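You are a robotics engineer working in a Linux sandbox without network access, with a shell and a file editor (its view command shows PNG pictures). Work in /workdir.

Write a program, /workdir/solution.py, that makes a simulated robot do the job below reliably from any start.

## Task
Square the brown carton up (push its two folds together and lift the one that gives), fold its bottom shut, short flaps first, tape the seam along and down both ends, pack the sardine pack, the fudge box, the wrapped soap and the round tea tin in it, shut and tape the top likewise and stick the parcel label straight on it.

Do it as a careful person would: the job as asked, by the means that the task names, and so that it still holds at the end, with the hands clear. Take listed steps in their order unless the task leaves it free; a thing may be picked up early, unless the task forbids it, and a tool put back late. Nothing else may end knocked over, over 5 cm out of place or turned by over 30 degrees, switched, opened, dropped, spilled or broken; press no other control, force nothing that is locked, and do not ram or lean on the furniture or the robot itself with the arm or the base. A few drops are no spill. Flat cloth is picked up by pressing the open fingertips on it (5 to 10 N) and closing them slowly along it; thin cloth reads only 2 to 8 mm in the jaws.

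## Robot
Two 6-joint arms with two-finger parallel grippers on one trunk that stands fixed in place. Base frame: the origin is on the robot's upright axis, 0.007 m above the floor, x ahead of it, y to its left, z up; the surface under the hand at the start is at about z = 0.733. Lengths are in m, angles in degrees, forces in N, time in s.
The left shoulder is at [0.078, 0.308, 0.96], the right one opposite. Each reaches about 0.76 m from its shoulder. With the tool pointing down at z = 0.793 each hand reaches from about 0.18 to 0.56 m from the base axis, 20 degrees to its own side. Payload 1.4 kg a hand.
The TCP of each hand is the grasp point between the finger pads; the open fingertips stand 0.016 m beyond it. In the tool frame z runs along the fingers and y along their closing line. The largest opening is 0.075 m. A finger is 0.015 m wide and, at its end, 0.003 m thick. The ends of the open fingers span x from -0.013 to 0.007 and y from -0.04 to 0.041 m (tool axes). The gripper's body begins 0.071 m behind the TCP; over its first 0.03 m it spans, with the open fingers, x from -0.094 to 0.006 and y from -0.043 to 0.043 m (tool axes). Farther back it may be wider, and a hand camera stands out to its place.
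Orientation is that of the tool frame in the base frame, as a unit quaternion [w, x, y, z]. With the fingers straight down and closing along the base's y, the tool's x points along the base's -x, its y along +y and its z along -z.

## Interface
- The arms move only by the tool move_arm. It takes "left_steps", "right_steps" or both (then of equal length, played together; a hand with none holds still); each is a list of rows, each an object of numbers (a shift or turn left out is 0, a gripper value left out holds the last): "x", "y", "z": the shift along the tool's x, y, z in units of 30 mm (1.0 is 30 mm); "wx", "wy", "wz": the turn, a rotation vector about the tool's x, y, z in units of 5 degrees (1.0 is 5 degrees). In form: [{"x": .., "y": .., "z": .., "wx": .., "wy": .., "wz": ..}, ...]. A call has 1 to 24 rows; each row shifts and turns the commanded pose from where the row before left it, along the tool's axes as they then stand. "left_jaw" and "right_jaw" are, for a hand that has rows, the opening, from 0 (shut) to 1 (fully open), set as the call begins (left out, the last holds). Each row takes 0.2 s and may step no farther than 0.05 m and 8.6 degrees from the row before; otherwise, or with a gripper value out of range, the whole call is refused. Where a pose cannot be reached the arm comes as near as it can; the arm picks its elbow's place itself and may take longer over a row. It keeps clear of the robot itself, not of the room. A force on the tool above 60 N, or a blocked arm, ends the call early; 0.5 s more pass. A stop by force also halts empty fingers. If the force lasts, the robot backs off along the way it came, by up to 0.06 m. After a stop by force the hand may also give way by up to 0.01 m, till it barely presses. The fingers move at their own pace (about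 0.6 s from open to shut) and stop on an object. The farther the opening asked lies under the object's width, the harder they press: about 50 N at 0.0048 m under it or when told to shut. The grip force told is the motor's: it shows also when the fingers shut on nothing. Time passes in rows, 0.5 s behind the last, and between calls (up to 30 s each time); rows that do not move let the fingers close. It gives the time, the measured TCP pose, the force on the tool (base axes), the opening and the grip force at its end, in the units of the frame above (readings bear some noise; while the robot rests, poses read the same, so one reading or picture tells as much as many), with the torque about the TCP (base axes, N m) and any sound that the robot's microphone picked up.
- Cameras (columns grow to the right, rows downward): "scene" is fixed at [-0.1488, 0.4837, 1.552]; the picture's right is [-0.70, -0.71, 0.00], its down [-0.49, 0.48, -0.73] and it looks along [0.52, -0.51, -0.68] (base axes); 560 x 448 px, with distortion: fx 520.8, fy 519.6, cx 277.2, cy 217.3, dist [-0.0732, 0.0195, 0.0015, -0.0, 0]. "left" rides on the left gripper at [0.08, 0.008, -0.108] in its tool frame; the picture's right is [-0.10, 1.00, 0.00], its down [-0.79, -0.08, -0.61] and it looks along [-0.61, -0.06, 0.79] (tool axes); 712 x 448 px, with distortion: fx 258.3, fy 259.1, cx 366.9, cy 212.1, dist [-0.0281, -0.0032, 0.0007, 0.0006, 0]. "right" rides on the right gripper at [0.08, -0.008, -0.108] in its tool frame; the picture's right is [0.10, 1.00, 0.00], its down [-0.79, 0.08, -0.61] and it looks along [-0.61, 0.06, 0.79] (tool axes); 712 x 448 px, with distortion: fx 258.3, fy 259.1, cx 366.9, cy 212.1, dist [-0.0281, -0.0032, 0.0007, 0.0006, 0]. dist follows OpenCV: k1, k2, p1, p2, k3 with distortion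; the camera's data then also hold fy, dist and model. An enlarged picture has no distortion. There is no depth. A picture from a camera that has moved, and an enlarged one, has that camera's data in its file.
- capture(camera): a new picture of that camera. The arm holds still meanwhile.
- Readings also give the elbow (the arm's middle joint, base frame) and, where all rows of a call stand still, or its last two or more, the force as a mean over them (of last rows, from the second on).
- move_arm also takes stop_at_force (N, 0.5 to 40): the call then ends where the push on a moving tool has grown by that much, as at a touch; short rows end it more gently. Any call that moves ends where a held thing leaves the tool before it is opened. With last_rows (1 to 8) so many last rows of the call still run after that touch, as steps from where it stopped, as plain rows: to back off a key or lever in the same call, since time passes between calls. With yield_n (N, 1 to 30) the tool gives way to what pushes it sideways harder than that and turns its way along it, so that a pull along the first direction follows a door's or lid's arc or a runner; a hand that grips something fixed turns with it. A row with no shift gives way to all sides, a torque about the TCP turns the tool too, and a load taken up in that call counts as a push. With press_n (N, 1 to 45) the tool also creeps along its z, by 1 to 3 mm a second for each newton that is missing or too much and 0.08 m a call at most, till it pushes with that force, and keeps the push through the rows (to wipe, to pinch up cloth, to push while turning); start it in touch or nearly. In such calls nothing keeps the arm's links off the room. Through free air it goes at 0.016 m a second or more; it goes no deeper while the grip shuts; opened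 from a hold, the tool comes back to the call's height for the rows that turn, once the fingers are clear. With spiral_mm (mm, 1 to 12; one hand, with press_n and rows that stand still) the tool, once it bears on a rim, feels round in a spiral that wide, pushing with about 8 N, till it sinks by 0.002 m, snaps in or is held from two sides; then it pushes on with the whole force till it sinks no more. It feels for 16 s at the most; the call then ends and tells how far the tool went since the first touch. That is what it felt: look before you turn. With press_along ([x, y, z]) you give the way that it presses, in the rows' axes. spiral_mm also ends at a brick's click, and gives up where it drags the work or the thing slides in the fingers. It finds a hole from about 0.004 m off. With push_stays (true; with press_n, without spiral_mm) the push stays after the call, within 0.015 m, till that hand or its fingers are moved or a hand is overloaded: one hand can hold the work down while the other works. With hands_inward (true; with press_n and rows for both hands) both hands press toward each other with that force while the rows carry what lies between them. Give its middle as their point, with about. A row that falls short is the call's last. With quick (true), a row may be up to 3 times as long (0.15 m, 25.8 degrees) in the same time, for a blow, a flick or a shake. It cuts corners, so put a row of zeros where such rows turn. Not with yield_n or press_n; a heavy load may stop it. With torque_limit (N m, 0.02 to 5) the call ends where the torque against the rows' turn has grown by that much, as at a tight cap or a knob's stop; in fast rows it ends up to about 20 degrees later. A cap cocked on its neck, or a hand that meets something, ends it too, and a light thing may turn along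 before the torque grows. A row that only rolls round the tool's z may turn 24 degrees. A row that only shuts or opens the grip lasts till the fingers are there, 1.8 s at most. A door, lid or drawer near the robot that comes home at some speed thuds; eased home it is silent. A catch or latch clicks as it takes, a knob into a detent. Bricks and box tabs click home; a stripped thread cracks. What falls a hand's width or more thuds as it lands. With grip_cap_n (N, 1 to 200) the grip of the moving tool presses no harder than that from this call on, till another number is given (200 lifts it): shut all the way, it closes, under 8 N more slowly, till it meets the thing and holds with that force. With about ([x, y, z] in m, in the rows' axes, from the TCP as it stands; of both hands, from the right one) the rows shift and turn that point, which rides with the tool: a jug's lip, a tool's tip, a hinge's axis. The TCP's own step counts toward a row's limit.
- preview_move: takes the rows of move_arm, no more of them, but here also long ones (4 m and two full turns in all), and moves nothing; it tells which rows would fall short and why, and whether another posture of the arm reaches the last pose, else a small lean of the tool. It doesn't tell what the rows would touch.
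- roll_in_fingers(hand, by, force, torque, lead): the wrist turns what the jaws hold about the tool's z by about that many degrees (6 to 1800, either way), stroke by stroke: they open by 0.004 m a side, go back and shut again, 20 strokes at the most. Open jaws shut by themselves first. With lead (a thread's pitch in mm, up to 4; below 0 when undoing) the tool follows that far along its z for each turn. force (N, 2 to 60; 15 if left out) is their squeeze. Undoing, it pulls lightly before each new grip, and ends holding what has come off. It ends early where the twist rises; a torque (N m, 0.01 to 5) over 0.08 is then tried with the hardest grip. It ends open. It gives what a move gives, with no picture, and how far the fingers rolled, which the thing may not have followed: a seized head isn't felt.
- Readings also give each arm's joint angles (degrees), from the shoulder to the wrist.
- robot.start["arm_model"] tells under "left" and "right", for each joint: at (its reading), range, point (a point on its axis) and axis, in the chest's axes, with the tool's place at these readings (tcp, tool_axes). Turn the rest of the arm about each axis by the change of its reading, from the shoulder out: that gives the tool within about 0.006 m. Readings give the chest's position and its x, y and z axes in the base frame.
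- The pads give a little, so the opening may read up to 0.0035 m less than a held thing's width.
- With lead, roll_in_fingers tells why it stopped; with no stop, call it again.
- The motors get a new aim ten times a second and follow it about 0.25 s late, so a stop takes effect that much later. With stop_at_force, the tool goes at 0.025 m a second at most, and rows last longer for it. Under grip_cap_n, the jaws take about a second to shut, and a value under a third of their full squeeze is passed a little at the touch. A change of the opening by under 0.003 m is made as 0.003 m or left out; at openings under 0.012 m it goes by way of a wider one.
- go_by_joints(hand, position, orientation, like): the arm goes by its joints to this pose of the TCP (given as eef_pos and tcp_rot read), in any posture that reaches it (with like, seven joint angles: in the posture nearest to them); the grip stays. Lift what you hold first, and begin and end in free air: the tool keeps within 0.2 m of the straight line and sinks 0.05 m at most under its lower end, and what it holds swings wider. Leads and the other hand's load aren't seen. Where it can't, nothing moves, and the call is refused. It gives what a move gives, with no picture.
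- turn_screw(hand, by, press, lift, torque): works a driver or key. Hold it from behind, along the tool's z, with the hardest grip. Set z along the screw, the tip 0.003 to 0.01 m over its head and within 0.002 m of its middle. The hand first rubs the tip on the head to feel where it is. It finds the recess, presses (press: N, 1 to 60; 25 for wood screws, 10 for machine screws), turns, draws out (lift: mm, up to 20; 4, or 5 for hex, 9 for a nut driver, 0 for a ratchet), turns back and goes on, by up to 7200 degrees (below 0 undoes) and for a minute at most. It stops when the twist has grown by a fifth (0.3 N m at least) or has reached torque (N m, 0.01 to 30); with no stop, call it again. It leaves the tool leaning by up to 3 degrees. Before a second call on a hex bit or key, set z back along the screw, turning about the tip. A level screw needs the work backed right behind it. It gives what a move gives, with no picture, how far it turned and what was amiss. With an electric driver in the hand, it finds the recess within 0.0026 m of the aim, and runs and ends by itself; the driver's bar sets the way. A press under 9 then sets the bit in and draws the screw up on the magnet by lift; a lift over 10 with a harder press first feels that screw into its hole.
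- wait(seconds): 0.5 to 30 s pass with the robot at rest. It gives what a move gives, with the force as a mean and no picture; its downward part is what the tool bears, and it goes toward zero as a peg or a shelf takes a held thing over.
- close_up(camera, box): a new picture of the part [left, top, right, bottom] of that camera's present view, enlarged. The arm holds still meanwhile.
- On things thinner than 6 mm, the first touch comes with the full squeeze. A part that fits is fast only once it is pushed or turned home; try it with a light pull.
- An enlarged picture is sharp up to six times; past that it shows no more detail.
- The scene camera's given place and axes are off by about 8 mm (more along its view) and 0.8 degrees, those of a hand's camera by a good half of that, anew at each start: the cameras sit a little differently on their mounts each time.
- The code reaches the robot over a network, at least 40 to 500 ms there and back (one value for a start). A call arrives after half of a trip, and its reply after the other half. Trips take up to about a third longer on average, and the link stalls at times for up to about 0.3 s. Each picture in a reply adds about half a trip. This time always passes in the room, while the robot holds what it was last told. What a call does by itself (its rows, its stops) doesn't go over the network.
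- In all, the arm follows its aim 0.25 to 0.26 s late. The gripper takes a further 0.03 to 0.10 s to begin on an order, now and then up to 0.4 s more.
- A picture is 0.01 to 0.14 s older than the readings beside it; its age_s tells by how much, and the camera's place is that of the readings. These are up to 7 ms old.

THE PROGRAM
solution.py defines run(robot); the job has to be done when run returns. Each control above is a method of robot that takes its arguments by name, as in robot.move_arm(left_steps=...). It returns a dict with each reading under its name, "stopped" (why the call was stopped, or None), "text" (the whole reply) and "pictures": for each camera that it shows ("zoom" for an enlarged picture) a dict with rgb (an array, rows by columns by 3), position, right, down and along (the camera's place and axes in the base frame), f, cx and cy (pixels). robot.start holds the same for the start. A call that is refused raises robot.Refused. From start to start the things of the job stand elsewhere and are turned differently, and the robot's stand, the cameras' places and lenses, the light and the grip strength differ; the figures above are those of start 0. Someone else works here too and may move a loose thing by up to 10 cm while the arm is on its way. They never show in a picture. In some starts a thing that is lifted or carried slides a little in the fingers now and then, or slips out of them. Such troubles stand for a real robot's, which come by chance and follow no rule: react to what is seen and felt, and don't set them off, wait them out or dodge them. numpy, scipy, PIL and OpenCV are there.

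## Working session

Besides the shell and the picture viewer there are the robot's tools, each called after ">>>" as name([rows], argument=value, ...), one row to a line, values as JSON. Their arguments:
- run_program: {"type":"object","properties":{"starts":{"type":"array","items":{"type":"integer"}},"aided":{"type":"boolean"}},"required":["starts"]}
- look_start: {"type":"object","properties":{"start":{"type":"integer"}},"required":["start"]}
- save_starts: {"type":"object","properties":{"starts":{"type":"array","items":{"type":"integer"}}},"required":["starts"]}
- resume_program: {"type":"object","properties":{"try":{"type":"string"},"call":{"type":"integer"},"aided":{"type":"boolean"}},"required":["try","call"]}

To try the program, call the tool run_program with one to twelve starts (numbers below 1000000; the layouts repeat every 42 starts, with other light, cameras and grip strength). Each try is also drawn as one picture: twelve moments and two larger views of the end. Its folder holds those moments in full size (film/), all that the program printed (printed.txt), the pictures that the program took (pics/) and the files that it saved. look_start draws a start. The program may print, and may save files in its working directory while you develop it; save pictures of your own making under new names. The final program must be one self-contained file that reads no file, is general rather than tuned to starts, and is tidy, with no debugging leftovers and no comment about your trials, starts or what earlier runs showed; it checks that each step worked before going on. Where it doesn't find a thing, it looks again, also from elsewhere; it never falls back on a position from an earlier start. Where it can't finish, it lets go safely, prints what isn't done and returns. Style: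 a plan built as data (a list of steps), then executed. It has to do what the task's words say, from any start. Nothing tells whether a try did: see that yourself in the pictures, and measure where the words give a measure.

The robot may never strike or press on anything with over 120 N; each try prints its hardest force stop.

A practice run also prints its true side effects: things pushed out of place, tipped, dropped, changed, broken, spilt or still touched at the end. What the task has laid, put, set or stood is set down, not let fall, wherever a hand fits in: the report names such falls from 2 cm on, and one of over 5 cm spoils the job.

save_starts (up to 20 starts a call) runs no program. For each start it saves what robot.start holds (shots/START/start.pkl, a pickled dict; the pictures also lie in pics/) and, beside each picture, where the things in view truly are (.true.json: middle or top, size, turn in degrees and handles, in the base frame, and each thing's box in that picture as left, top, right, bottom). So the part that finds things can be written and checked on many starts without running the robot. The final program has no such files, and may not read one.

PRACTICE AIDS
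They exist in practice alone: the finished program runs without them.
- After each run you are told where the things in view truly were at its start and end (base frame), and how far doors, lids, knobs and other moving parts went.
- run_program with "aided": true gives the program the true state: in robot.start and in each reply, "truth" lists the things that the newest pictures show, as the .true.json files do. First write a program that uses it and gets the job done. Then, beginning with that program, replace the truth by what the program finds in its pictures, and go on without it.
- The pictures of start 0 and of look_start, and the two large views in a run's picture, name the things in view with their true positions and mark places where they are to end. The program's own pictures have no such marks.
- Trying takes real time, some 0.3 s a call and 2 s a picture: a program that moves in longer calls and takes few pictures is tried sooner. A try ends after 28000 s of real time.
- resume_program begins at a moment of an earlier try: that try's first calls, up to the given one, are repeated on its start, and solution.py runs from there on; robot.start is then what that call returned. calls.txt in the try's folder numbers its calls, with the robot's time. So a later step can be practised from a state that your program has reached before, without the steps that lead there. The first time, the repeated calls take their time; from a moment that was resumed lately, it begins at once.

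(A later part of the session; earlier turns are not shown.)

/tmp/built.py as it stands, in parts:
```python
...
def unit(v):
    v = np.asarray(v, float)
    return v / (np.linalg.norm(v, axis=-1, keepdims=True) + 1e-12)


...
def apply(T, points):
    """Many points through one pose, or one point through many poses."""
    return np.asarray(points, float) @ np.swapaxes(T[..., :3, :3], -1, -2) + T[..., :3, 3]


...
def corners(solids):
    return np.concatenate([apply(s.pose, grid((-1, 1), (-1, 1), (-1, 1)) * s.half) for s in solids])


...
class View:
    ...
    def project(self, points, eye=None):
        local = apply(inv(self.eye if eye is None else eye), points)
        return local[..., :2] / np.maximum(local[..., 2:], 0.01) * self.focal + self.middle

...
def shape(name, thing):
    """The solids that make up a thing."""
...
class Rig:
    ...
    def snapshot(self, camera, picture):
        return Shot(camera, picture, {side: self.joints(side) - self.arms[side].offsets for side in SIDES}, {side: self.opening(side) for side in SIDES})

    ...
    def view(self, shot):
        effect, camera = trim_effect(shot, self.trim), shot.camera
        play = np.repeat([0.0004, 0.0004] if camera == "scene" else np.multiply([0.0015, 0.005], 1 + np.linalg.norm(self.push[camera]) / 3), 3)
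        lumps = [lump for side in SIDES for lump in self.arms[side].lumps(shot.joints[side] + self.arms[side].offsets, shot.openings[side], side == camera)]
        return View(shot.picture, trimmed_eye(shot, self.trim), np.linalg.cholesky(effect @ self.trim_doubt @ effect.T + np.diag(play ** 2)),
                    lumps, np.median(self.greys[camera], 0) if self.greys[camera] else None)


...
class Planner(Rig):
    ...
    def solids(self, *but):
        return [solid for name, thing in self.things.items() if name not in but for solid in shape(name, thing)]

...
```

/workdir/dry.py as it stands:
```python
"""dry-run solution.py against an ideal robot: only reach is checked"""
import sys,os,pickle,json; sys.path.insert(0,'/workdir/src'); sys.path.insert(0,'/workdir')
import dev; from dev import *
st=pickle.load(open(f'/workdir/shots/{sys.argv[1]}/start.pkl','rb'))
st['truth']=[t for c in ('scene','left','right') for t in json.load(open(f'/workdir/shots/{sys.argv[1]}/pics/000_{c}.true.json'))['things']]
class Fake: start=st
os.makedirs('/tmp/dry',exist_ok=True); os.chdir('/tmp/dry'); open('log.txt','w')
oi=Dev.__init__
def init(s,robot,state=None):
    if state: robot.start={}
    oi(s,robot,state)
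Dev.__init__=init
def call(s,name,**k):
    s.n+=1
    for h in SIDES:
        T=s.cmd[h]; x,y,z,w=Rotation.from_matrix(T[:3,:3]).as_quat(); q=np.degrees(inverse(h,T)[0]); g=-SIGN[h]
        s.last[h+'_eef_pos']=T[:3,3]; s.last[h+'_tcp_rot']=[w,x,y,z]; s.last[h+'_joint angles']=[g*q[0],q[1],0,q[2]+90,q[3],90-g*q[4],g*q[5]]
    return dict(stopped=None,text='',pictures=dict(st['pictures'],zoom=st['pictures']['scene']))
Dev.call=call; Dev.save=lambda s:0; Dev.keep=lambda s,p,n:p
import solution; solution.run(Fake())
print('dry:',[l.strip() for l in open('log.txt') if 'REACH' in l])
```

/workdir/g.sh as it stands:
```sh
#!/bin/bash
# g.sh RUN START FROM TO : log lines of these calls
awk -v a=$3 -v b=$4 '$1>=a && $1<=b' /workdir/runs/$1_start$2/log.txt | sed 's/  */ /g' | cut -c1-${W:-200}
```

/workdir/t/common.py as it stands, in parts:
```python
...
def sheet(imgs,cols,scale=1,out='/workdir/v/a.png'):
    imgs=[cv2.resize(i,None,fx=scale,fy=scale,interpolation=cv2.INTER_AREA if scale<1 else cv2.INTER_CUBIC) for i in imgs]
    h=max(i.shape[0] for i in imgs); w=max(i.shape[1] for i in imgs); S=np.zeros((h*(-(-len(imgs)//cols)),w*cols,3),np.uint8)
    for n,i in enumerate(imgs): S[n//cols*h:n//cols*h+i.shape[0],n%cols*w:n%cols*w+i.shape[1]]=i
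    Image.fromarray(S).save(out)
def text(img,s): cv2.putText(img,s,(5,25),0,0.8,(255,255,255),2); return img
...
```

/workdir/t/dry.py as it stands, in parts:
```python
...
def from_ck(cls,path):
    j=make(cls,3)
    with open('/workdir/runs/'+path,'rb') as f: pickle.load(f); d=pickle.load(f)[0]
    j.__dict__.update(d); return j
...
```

View /workdir/v/a.png

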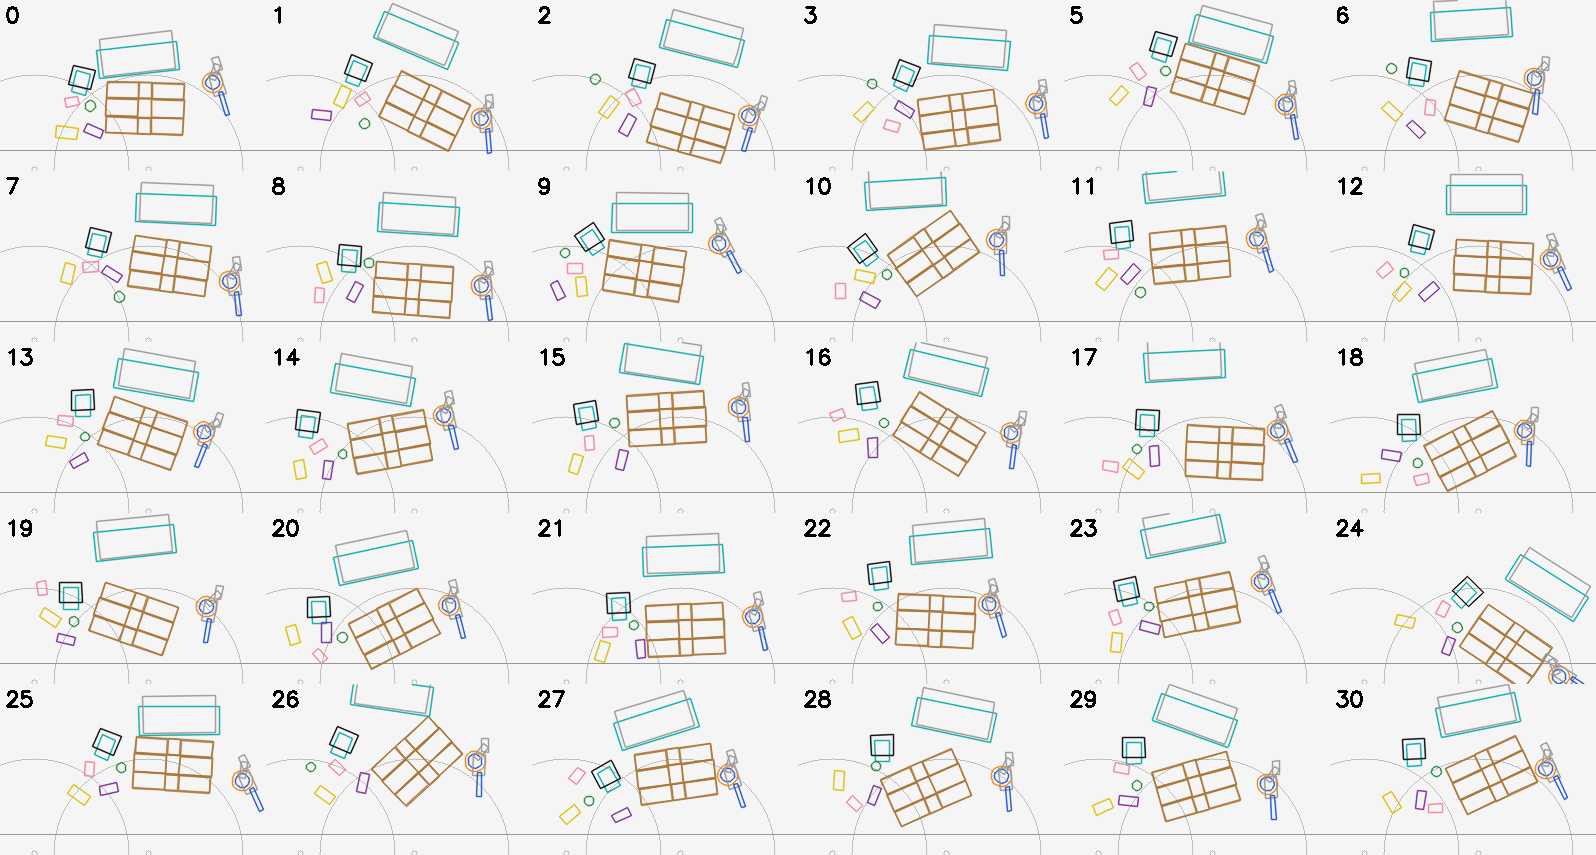

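```bash
cd /workdir; echo "#24"; W=200 ./g.sh 108 24 1 215 | grep -v "seen [sfwl]\|tea tin\|down\|trim\|push \|held\|lifted" | head -40; sed -n '/def calibrate/,/def hunt/p' p/survey.py; grep -n "^BENCH" -B2 p/*.py
```

```text
#24
5 seen carton 0.81/0.81 292 [292 -373 85] yaw 55 roll 90 pitch 0 c 2 top [-0 0 0 0] bot [-0 0 0 -0] ERR [-1 2 1] -0.3 [0 -0 0 0 0 -0 0 0 -0]
46 seen tape gun 0.31/0.37 592 [196 -666 28] 58
46 STEP 1 calibrate | sim 76 wall 152 cpu 25
49 pick fudge box ((r 0.2))
58 gripped fudge box 45 45 7.9
62 put fudge box ((r 0)) [425 -550 754]
75 pick wrapped soap ((r 0.7))
85 gripped wrapped soap 49 48 11.7
89 put wrapped soap ((r 0.3)) [450 -75 751]
135 seen carton 0.85/0.85 314 [291 -376 89] yaw 55 roll 90 pitch 0 c 2 top [-0 0 1 0] bot [-0 -2 2 -1] ERR [-3 -1 2] 0 [0 -0 0 1 0 -0 -2 2 -1]
135 opening cost 8.04
135 nudge [27.7] -9.73 right 0.165 [333 -334] 55.5
140 table felt (([4 -6 3] [1 -1 -4]))
152 seen carton 0.85/0.85 339 [332 -336 89] yaw 54 roll 90 pitch 1 c 3 top [-1 0 2 -1] bot [-0 -2 3 -2] ERR [-3 -0 2] 0.3 [1 -1 0 2 -1 -0 -2 3 -2]
152 opening cost 7.36
152 nudge [16.7] 2.04 right 0.0565 [315 -338] 60.8
158 table felt (([5 1 2] [0 0 -2]))
169 seen carton 0.80/0.80 339 [320 -341 87] yaw 60 roll 90 pitch 1 c 3 top [0 -1 3 0] bot [-0 -1 3 -0] ERR [-1 -0 1] -0 [1 0 -1 3 0 -0 -1 3 -0]
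169 opening cost 6.96
169 nudge [16] 2.54 right 1.16 [342 -355] 52.6
169 STEP 2 lay_handy | sim 277 wall 327 cpu 44
175 seen carton 0.80/0.80 344 [320 -342 86] yaw 60 roll 90 pitch 1 c 4 top [0 -1 4 1] bot [-0 -1 3 1] ERR [-1 -1 -1] -0.2 [2 0 -1 4 1 -0 -1 3 1]
175 folds ((l 1.3) (r 2.3))
182 seen carton 0.80/0.80 194 [318 -342 87] yaw 60 roll 90 pitch 0 c 2 top [-0 -1 4 -1] bot [1 -0 3 2] ERR [-3 -1 0] 0 [0 -0 -1 4 -1 0 -0 3 2]
184 table felt (([0 -2 3] [-0 -1 -4]) ([4 1 2] [1 0 -4]))
194 (2 11.9 403 (([104 4 4] [-6 -12 -3]) ([-299 10 5] [5 10 0]))) TRUE [314 -352 87] yaw 60 roll 90 pitch 0 c 2 top [0 0 -0 0] bot [0 0 -0 0]
195 strain left:(109 17) right:(108 27) 3
195 (3 17 402 (([102 2 5] [-8 -15 -2]) ([-296 11 33] [8 14 -2]))) TRUE [313 -353 87] yaw 60 roll 90 pitch 0 c 11 top [0 0 -0 0] bot [0 0 -0 0]
196 strain left:(90 13) right:(102 25) 3
196 (4 16.5 399 (([103 2 5] [-8 -14 -3]) ([-289 14 59] [7 14 -2]))) TRUE [313 -352 89] yaw 60 roll 89 pitch -1 c 19 top [0 0 -0 0] bot [0 3 -2 0]
197 (5 12 405 (([106 1 3] [-5 -10 -3]) ([-289 12 89] [7 11 -2]))) TRUE [316 -331 115] yaw 60 roll 84 pitch -10 c 4 top [-0 0 0 0] bot [-2 4 -3 3]
198 (6 8 305 (([83 17 4] [-0 0 0]) ([-197 30 139] [2 0 -3]))) TRUE [283 -396 87] yaw 63 roll 90 pitch 0 c 2 top [0 0 0 0] bot [-1 0 0 1]
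199 (7 5 299 (([90 16 2] [1 1 -1]) ([-173 19 157] [1 1 -3]))) TRUE [283 -396 87] yaw 63 roll 90 pitch 0 c 2 top [0 0 0 0] bot [-1 0 0 1]
200 (8 1.97 267 (([93 13 2] [1 1 -0]) ([-140 17 140] [3 1 -5]))) TRUE [283 -396 87] yaw 63 roll 90 pitch 0 c 2 top [0 0 0 0] bot [-1 0 0 1]
201 (9 1.5 245 (([96 10 2] [1 1 0]) ([-112 16 138] [3 1 -5]))) TRUE [283 -396 87] yaw 63 roll 90 pitch 0 c 2 top [0 0 0 0] bot [-1 0 0 1]
210 seen carton 0.84/0.84 239 [280 -396 88] yaw 64 roll 90 pitch 1 c 3 top [-0 -1 4 1] bot [-0 -1 4 1] ERR [-2 -0 1] 0.2 [1 -0 -0 4 1 0 -1 4 1]
210 FAILED open_up the carton did not open (open_up:365 break_open:247)
213 at failure TRUE [283 -396 87] yaw 63 roll 90 pitch 0 c 2 top [0 -1 0 0] bot [-1 0 0 1]
    def calibrate(self, attempt):
        self.set_trim(0 * TRIM_SPREAD, np.diag(TRIM_SPREAD ** 2))
        self.things, self.aim = {}, {side: self.joints(side) for side in SIDES}
        shots = self.overview(attempt)
        views = [self.view(shot) for shot in shots]
        seen = search("carton", views, stances("carton", self.table), BENCH, self.blockers(), lift=0.008)
        peek("seen", self, "carton", views, seen)  #D
        level, B = stances("carton", self.table)[0], seen.thing.pose
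        carton = level._replace(pose=pose(B[:3, 3], rot(Z, heading(B[:3, 0])) @ level.pose[:3, :3]))
        around = corners(shape("carton", carton))
        stand = search_leaflet(views, around[:, 2].min(), around.mean(0), self.blockers())
        peek("seen", self, "leaflet", views, stand)  #D
        if min(seen.score, stand.score) < SEEN:
            raise Failed("the flat carton or its leaflet is not in sight")
        self.table, self.things = around[:, 2].min(), {"carton": carton, "leaflet": stand.thing}
        shots.append(self.shoot("scene", around))
        for side in SIDES:
            rest = self.arms[side].forward(self.aim[side])
            left = self.calibration_poses(side, around.mean(0), 8)
            while left:
                q = left.pop(int(np.argmin(np.linalg.norm(left - self.aim[side], axis=1))))
                self.go(side, self.arms[side].forward(q))
                shots.append(self.shoot(side))
                self.greys[side].append(View(shots[-1].picture, pose(), None).grey)
            self.go(side, rest)
        shots += [self.shoot("scene", around), self.shoot("left")]
        if self.solve_trim(shots) < 0.75:
            raise Failed("the pictures of the flat carton disagree")
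        self.aim = {side: self.aim[side] + self.arms[side].offsets for side in SIDES}
        self.survey([self.view(shot) for shot in shots[:3] + shots[3::2]])

    def survey(self, views):
        """Find all the things, and take the part of the table that they span as the room to work in."""
        self.things["leaflet"] = refit("leaflet", views, self.things["leaflet"], self.blockers("leaflet")).thing
        for name in ("feeder", "tape gun", *GOODS):
            seen = search(name, views[:3] + views[4:-1], stances(name, self.table), BENCH, self.blockers(name))
            seen = refit(name, views, seen.thing, self.blockers(name), spans=(12, 6, 4))
            peek("seen", self, name, views, seen)  #D
            self.things[name] = seen.thing if seen.score > SEEN else self.hunt(name)
            for view in views:
                view.shares.clear()
        self.home = dict(self.things)
        feet = corners([solid for solid in self.solids() if solid.colour])
        self.free = cv2.convexHull(feet[feet[:, 2] < self.table + 0.02, :2].astype(np.float32))[:, 0].astype(float)

    def hunt(self, name):
p/survey.py-3-# ---------------------------------------------------------------- finding the things
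p/survey.py-4-
p/survey.py:5:BENCH = (0.12, 0.92, -0.95, 0.6)
```

```bash
cd /workdir/t; cat > mosaic.py <<'E'
from dry import *
from job import *
I=[]; S=330
for n in sys.argv[2:]:
    R=f'{sys.argv[1]}_start{n}'; ck=sorted(glob.glob(f'/workdir/runs/{R}/ck*.pkl'))[0]; j=from_ck(Job,ck[14:])
    v,u=np.mgrid[:int(1.2*S),:int(1.9*S)]; P=np.stack([1.1-v/S,.7-u/S,0*u+j.table],-1).reshape(-1,3); A=np.zeros((len(P),3)); W=np.zeros(len(P))+1e-9
    for f in sorted(glob.glob(f'/workdir/runs/{R}/shot???.pkl'))[:int(os.environ.get('N',60))] if (os:=__import__('os')) else 0:
        d=pickle.load(open(f,'rb')); r=j.reply=d['last']; p=d['pic']
        cam=min(SIDES,key=lambda s:np.linalg.norm(np.array(r[s+'_eef_pos'])-p['position'])); cam=cam if np.linalg.norm(np.array(r[cam+'_eef_pos'])-p['position'])<.2 else 'scene'
        V=j.view(j.snapshot(cam,p)); L=apply(inv(V.eye),P); uv=V.project(P,V.eye); h,w=V.rgb.shape[:2]
        ok=(L[:,2]>.05)&(np.abs(L[:,:2]).max(1)<1.6*L[:,2])&(uv[:,0]>0)&(uv[:,0]<w-1)&(uv[:,1]>0)&(uv[:,1]<h-1); k=uv[ok].astype(int)
        wt=(V.clear[k[:,1],k[:,0]]>.5)*(1 if int(f[-7:-4])<int(ck[-8:-4]) else .02)*(-unit(P[ok]-V.eye[:3,3])[:,2])**10; A[ok]+=wt[:,None]*V.rgb[k[:,1],k[:,0]]; W[ok]+=wt
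    img=np.clip(1.3*A/W[:,None],0,255).reshape(*u.shape,3).astype(np.uint8); px=lambda P:(np.c_[.7-P[:,1],1.1-P[:,0]]*S).astype(np.int32)
    cv2.polylines(img,[px(j.free)],True,(255,0,0),1)
    for s in j.solids(): cv2.polylines(img,[cv2.convexHull(px(corners([s])))],True,(0,255,0),1)
    for k in SIDES: cv2.circle(img,tuple(int(a) for a in px(SHOULDER[k][None])[0]),6,(255,255,0),2)
    I.append(text(img,n))
sheet(I,2)
E
python3 mosaic.py 108 24 27 25 23
```

```text
(no output)
```

View /workdir/v/a.png

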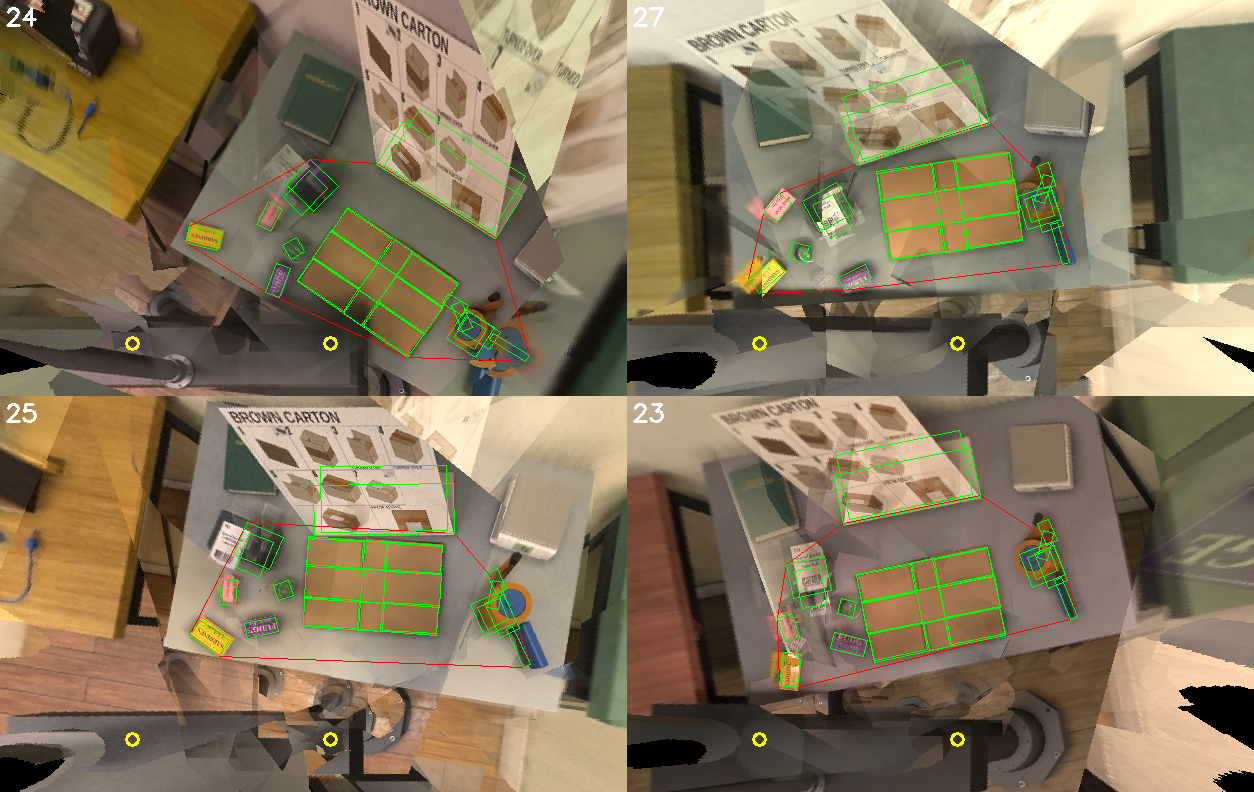

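```bash
cd /workdir; echo "#25"; W=220 ./g.sh 108 25 535 560 | grep -v "seen [sfwl]"; echo "#20"; W=200 ./g.sh 108 20 1095 1400 | grep -v "seen [sfwlt]\|at fail" | cut -c1-150 | awk 'NR<14 || /tape |FAILED|shift/' | head -34; sed -n '1,/def crease_short/p' p/closer.py
```

```text
#25
539 ([403 -236 136] (([-7 2 -4] [5 -9 0]) ([1 -6 1] [-5 7 0]))) TRUE [403 -236 133] yaw 119 roll -180 pitch 0 c 90 top [1 1 -0 0] bot [88 53 88 52]
542 ([403 -236 148] (([-5 0 -2] [4 -8 0]) ([4 -7 3] [-3 7 -0]))) TRUE [402 -235 145] yaw 119 roll -179 pitch 0 c 90 top [1 1 -0 0] bot [88 53 88 52]
545 ([423 -213 148] (([-4 3 -6] [6 -7 -1]) ([1 -7 -1] [-5 6 -0]))) TRUE [420 -214 148] yaw 130 roll 180 pitch 0 c 90 top [1 1 -0 0] bot [88 53 88 52]
548 ([423 -213 136] (([-3 4 -7] [6 -7 -1]) ([3 -5 2] [-4 5 -0]))) TRUE [419 -215 136] yaw 129 roll 180 pitch 1 c 90 top [1 1 -0 0] bot [88 53 88 52]
555 seen carton 0.81/0.81 534 [418 -214 136] yaw 130 roll -179 pitch 0 c 90 top [1 1 0 1] bot [87 53 87 51] ERR [-1 1 2] -0.2 [0 0 1 0 1 -1 0 -0 -0]
555 STEP 8 set_for_taping | sim 889 wall 1139 cpu 127
558 haul 0.026 (0 0) ((right 45 margin -22 lack [0 0 0 0 0 0 0] q [-49 82 -76 44 23 -40])) [391 -745 769] 44.6
558 FAILED tape the right hand lacks reach or room (tape:110 take_gun:110 move_gun:96 haul_gun:79 come_to:180)
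#20
1095 seen carton 0.84/0.84 260 [402 -206 53] yaw 116 roll 0 pitch 0 c 90 top [105 51 89 90] bot [90 90 90 90] ERR [2 -5 1] -0.7 [-0 15 -2 -1 -1 0 -0 0
1103 seen carton 0.81/0.81 481 [403 -202 51] yaw 116 roll 0 pitch 0 c 90 top [107 52 87 52] bot [90 90 90 90] ERR [2 -2 -1] -0.6 [0 20 -1 -0 0 0 -0 0 
1103 STEP 19 fold_long | sim 1619 wall 2247 cpu 211
1109 seen carton 0.82/0.82 482 [403 -202 50] yaw 116 roll 0 pitch 0 c 90 top [110 52 87 52] bot [90 90 90 90] ERR [2 -1 -1] -0.6 [0 22 -1 -1 0 0 -0 0 
1109 shift 3.36 19.7 0 ((l 0) (r 0.7)) [410 -200] 128 0
1116 seen carton 0.82/0.82 219 [400 -206 53] yaw 116 roll 0 pitch -1 c 90 top [110 54 87 53] bot [90 90 90 90] ERR [-0 -6 1] -1.1 [-0 23 2 -0 1 0 -0 0
1120 strain left:(102 19) right:(72 18) 5
1121 ([403 -202 50] (([-4 5 -5] [3 -8 1]) ([4 -3 1] [-4 10 -0]))) TRUE [400 -201 52] yaw 117 roll 0 pitch 0 c 90 top [88 53 88 52] bot [90 90 90 90]
1124 ([406 -201 50] (([-6 2 -3] [3 -7 2]) ([8 -1 2] [-3 10 -1]))) TRUE [400 -201 52] yaw 117 roll 0 pitch 0 c 90 top [88 53 88 52] bot [90 90 90 90]
1127 ([410 -200 50] (([-6 -1 -2] [4 -7 3]) ([8 -1 0] [-4 10 -1]))) TRUE [403 -199 52] yaw 118 roll 0 pitch 0 c 90 top [88 52 88 52] bot [90 90 90 90]
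1135 seen carton 0.81/0.81 512 [406 -201 51] yaw 118 roll 1 pitch 0 c 90 top [108 51 87 52] bot [90 90 90 90] ERR [3 -1 -1] -0.4 [-0 20 -2 -1 0 0 -0 0
1135 FAILED set_for_taping the carton is not where it was put (set_for_taping:71 set_handy:76 shift:69)
1149 seen carton 0.82/0.82 510 [404 -202 52] yaw 118 roll 1 pitch 0 c 90 top [108 51 88 52] bot [90 90 90 90] ERR [1 -3 1] -0.5 [-0 21 -1 -0 0 0 -0 0 
1161 shift 1.36 13.1 0 ((l 0) (r 0.9)) [410 -199] 128 0
1188 FAILED set_for_taping the carton is not where it was put (set_for_taping:71 set_handy:76 shift:69)
1214 shift -1.91 11.8 -1.91 ((l 0) (r 1)) [410 -200] 128 0
1241 FAILED set_for_taping the carton is not where it was put (set_for_taping:71 set_handy:76 shift:69)
1267 shift -6.92 11.8 -6.92 ((l 0) (r 1)) [410 -200] 128 0
1294 FAILED set_for_taping the carton is not where it was put (set_for_taping:71 set_handy:76 shift:69)
1320 shift -14.4 9.17 -14.4
1323 pick tape gun ((r 0.3))
1333 gripped tape gun 22 22 60.4
1337 held tape gun 0.497 170 [-1 -0 -0] [1 -1 1] (ERR [3 -2 2] roller [4 -2 -1])
1340 tape ((r 0) (l 0.1) (left 12.3 margin 10 lack [0 0 0.6 0.6 0.6 1.7 1 0.9 0.3 0.3 0.1] q [-33 52 -37 65 -38 -106]))
1348 held tape gun 0.603 193 [3 -0 -2] [-0 2 -0] (ERR [1 -5 -0] roller [-0 -6 -0])
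1351 tape ((r 0) (l 0.1) (left 11.9 margin 10 lack [0 0 0.6 0.6 0.6 1.6 1 0.9 0.3 0.3 0.1] q [-34 52 -37 65 -38 -106]))
1358 held tape gun 0.586 194 [1 0 1] [-0 -0 0] (ERR [1 -6 0] roller [0 -5 0])
1399 FAILED tape the left hand lacks reach or room (tape:130 come_to:180)
from former import *

# ---------------------------------------------------------------- folding the flaps shut

# What it usually takes at a fingertip to fold a flap, and the most that is tried.
SHORT_FORCES, LONG_FORCES = (3.5, 9), (6.5, 14)

# A long flap keeps the short ones down when it is half shut. Two that are no more than ajar can be pressed shut with one open hand.
HALF_SHUT, AJAR = 50, 40

# The middle of the fingers' slanting backs, in the tool frame.
BACKS = np.array([-0.048, 0, -0.0235])


def spring_back(most):
    """The angle at which a flap comes to rest after it was folded this far."""
    return 0.66 * (most - 12)


def seam_frame(carton):
    """A level frame in the middle of the upper end's shut face, with x along the seam towards the robot's left."""
    along = unit(carton.pose[:3, 0] * [1, 1, 0])
    middle = np.mean([carton_plates(carton)[wall].pose[:3, 3] for wall in WALLS], 0) + (HEIGHT + CARD) / 2 * Z
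    return pose(middle, axes(Z, along * np.sign(along @ [-0.5, 0.87, 0])))


def touching(plate, points, turns):
    """Tool poses with the shut tips at points on a plate, backed off till the hand just touches it; and by how far."""
    balls, poses = np.vstack(hand_parts(0)), tip_at(apply(plate.pose, points), turns)
    local = carry(inv(plate.pose) @ poses, balls)
    over = (np.abs(local[..., 0]) < plate.half[0] + 0.004) & (np.abs(local[..., 2]) < plate.half[2] + 0.006)
    back = np.where(over, plate.half[1] + balls[:, 3] - local[..., 1], 0).max(-1)
    return pose(back[..., None] * plate.pose[:3, 1]) @ poses, back


class Closer(Former):
    """Folds an end of the carton shut."""

    def stroke(self, side, hinge, cartons, turns, spots, prefer, others, swept=()):
        """The best way for a hand to come to a flap and push it through the carton's states, while the other arm takes these postures.

        Of the turns, one is picked for the stroke's second half, and then another to begin with."""
        plates = [carton_plates(carton) for carton in cartons]
        flaps, solids, count = [P.pop(hinge) for P in plates], self.solids("carton"), len(cartons)
        plates[-1].update(enumerate(swept))

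        def stages_for(numbers, runs, spots):
            poses, backs = zip(*[touching(flaps[n], spots, R) for n, R in zip(numbers, runs)])
            stages = [Stage(P, 0, solids, list(plates[n].values()), other=others[n]) for n, P in zip(numbers, poses)]
            return stages, (np.array(backs) ** 2).mean(0) / 0.015 ** 2

        stages, cost = stages_for(range(count // 2 + 1, count), [turns] * count, spots)
        best = self.choose(side, stages, prefer + cost).index
        swing = logm(turns[best].T @ turns)
        near = np.flatnonzero((np.linalg.norm(swing, axis=1) < 1) & (spots == spots[best]).all(1))
        shares = np.clip(1.2 - 1.2 * np.arange(count) / (count // 2 + 1), 0, 1)
        stages, cost = stages_for(range(count), [turns[best] @ expm(share * swing[near]) for share in shares], spots[best])
        outward = flaps[0].pose[:3, 1]
        coming = [Stage(pose(0.03 * outward + 0.05 * Z) @ stages[0].poses, 0, solids + shape("carton", cartons[0]), other=others[0]),
                  stages[0]._replace(poses=pose(0.015 * outward) @ stages[0].poses)]
        return self.choose(side, coming + stages, 0.5 * (prefer[near] + prefer[best]) + cost + (swing[near] ** 2).sum(1))

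    def short_strokes(self, carton, end, most):
        """The hands push the short flaps towards each other at their middles, which leaves the carton square and in place."""
        along, plates = seam_frame(carton)[:3, 0], carton_plates(carton)
        hinges = [(wall, end) for wall in sorted(SHORT, key=lambda wall: -plates[wall].pose[:3, 3] @ along)]
        cartons = [bent(carton, dict(zip(hinges, pair))) for pair in np.linspace([angle(carton, hinge) for hinge in hinges], most, 9)]
        choices, others, spots = [], [None] * 9, np.tile((0.06 - FLAP / 2) * Z, (len(ANY_TURN), 1))
        for side, hinge in zip(SIDES, hinges):
            choices.append(self.stroke(side, hinge, cartons, ANY_TURN, spots, np.zeros(len(spots)), others))
            others = self.arms[side].inverse(choices[-1].poses[2:])[0]
        return hinges, cartons, choices

    def bridge(self, carton, hinge, others):
        """The right hand's way to hold both short flaps down with its fingers' slanting backs, while the left one bends a long flap."""
        S = seam_frame(carton)
        aside = -carton_plates(carton)[hinge[0]].pose[:3, 1]
        lean, twist, off = grid(range(-12, 13, 4), range(-20, 21, 4), (0.014, 0.02, 0.026, 0.032, 0.038)).T
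        turns = S[:3, :3] @ rot(Z, 180 + twist) @ rot(X, lean) @ rot(Y, 225)
        down = pose(S[:3, 3] + off[:, None] * aside - 0.001 * Z - turns @ BACKS, turns)
        held = carton_plates(bent(carton, {hinge: HALF_SHUT}))
        stages = [Stage(P, 0, self.solids("carton"), [held[wall, hinge[1]] for wall in LONG], other=q) for q in others for P in (pose(0.1 * Z) @ down, down)]
        return self.choose("right", stages, (twist / 30) ** 2 + (lean / 25) ** 2)

    def long_bend(self, carton, hinge, waiting=None):
        """How the left hand bends a long flap in its jaws, which doesn't shove the carton as a push would; and the carton then.

        The right hand holds the short flaps down, unless it is waiting in the given posture on the other long flap."""
        carton = bent(carton, {(wall, hinge[1]): 90 for wall in SHORT})
        cartons = [bent(carton, {hinge: a}) for a in (*np.linspace(angle(carton, hinge), HALF_SHUT, 3), HALF_SHUT + 21)]
        if flap_angles(carton, LONG, hinge[1]).max() > 20:
            pinch = self.pinch_for("left", hinge, cartons, [waiting] * 5, slip_out=True)
            return ([], carton) if angle(carton, hinge) > (AJAR if pinch.cost > DOABLE else HALF_SHUT + 15) else ([pinch], cartons[-1])
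        waiting = self.arms["right"].inverse(self.bridge(carton, hinge, [None]).poses[1])[0]
        pinch = self.pinch_for("left", hinge, cartons, [waiting] * 4, slip_out=True)
        return [pinch, self.bridge(carton, hinge, self.arms["left"].inverse(pinch.poses[[1, 3]])[0])], cartons[-1]

    def long_stroke(self, carton, hinge, other=None):
        """The right tip's way to shut a bent long flap, leaving room for the other one to follow; and the carton's states."""
        cartons, along = [bent(carton, {hinge: a}) for a in np.linspace(angle(carton, hinge), 91, 3)], seam_frame(carton)[:3, 0]
        turns, off = np.tile(ANY_TURN, (3, 1, 1)), np.repeat([0.01, -0.015, -0.04], len(ANY_TURN))
        spots = np.outer(off * np.sign(carton_plates(carton)[hinge].pose[:3, 0] @ along), X) + (0.064 - FLAP / 2) * Z
        prefer, facing = 8 * np.maximum(0, 0.4 - turns[:, :, 2] @ along) ** 2 + ((off + 0.02) / 0.05) ** 2, (LONG[hinge[0] == LONG[0]], hinge[1])
        swept = [carton_plates(bent(carton, {facing: a}))[facing] for a in (35, 55, 75) if a > angle(carton, facing)]
        return self.stroke("right", hinge, cartons, turns, spots, prefer, [other, None, None], swept), cartons

    def long_cost(self, carton, hinges):
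        """What it costs to fold the long flaps in this order. One that is bent already should come first.

        Else the far one should: folded last, it catches on the left hand, which drags an empty carton along."""
        drags = carton_plates(carton)[hinges[0][0]].pose[0, 1] < 0 and not self.packed
        cost, waiting = max(0, angle(carton, hinges[1]) - angle(carton, hinges[0]) - 5) / 2 + 4 * drags, None
        for hinge in hinges:
            choices, carton = self.long_bend(carton, hinge, waiting)
            stroke, (*_, carton) = self.long_stroke(carton, hinge)
            cost, waiting = cost + sum(choice.cost for choice in choices + [stroke]), self.arms["right"].inverse(stroke.poses[-1])[0]
        return cost

    def push_flaps(self, hinges, cartons, ways):
        """Take the hands along their ways, a pose for each state of the carton, and push as hard as their flaps need.

        Short flaps wedge between the long ones if the carton isn't quite square; they square it when the push is taken off."""
        hinges, short = dict(zip(ways, hinges)), hinges[0][0] in SHORT
        force, most = SHORT_FORCES if short else LONG_FORCES
        for n, carton in enumerate(cartons[1:], 1):
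            inward = {side: -carton_plates(carton)[hinge].pose[:3, 1] for side, hinge in hinges.items()}
            for _ in range(5):
                self.creep({side: way[n] for side, way in ways.items()}, 0.005, 2, 6, inward, speed=0.06, push={side: force * inward[side] for side in ways})
                behind = np.mean([self.lag(side) @ inward[side] for side in ways])
                log("     push", n, force, [(mm(self.lag(k)), self.effort(k).round()) for k in ways])  #D
                force = np.clip(force + 200 * behind, 2, most)
                if short and behind > 0.004:
                    self.ease(*ways)
                if behind < (0.003 if carton is cartons[-1] else 0.008):
                    rest = {hinge: max(spring_back(angle(carton, hinge)), angle(self.carton, hinge)) for hinge in hinges.values()}
                    self.things["carton"] = bent(self.carton, rest)
                    break
            if n % 2 == (len(cartons) - 1) % 2:  #D
                self.shoot("scene", corners(shape("carton", carton)))  #D
                peek("truth", ([round(angle(carton, h)) for h in hinges.values()]))  #D
            if behind > 0.015:
                self.move({side: way[n::-1] for side, way in ways.items()})
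                raise Failed("a flap does not give")

    def crease_short(self, attempt, end):
```

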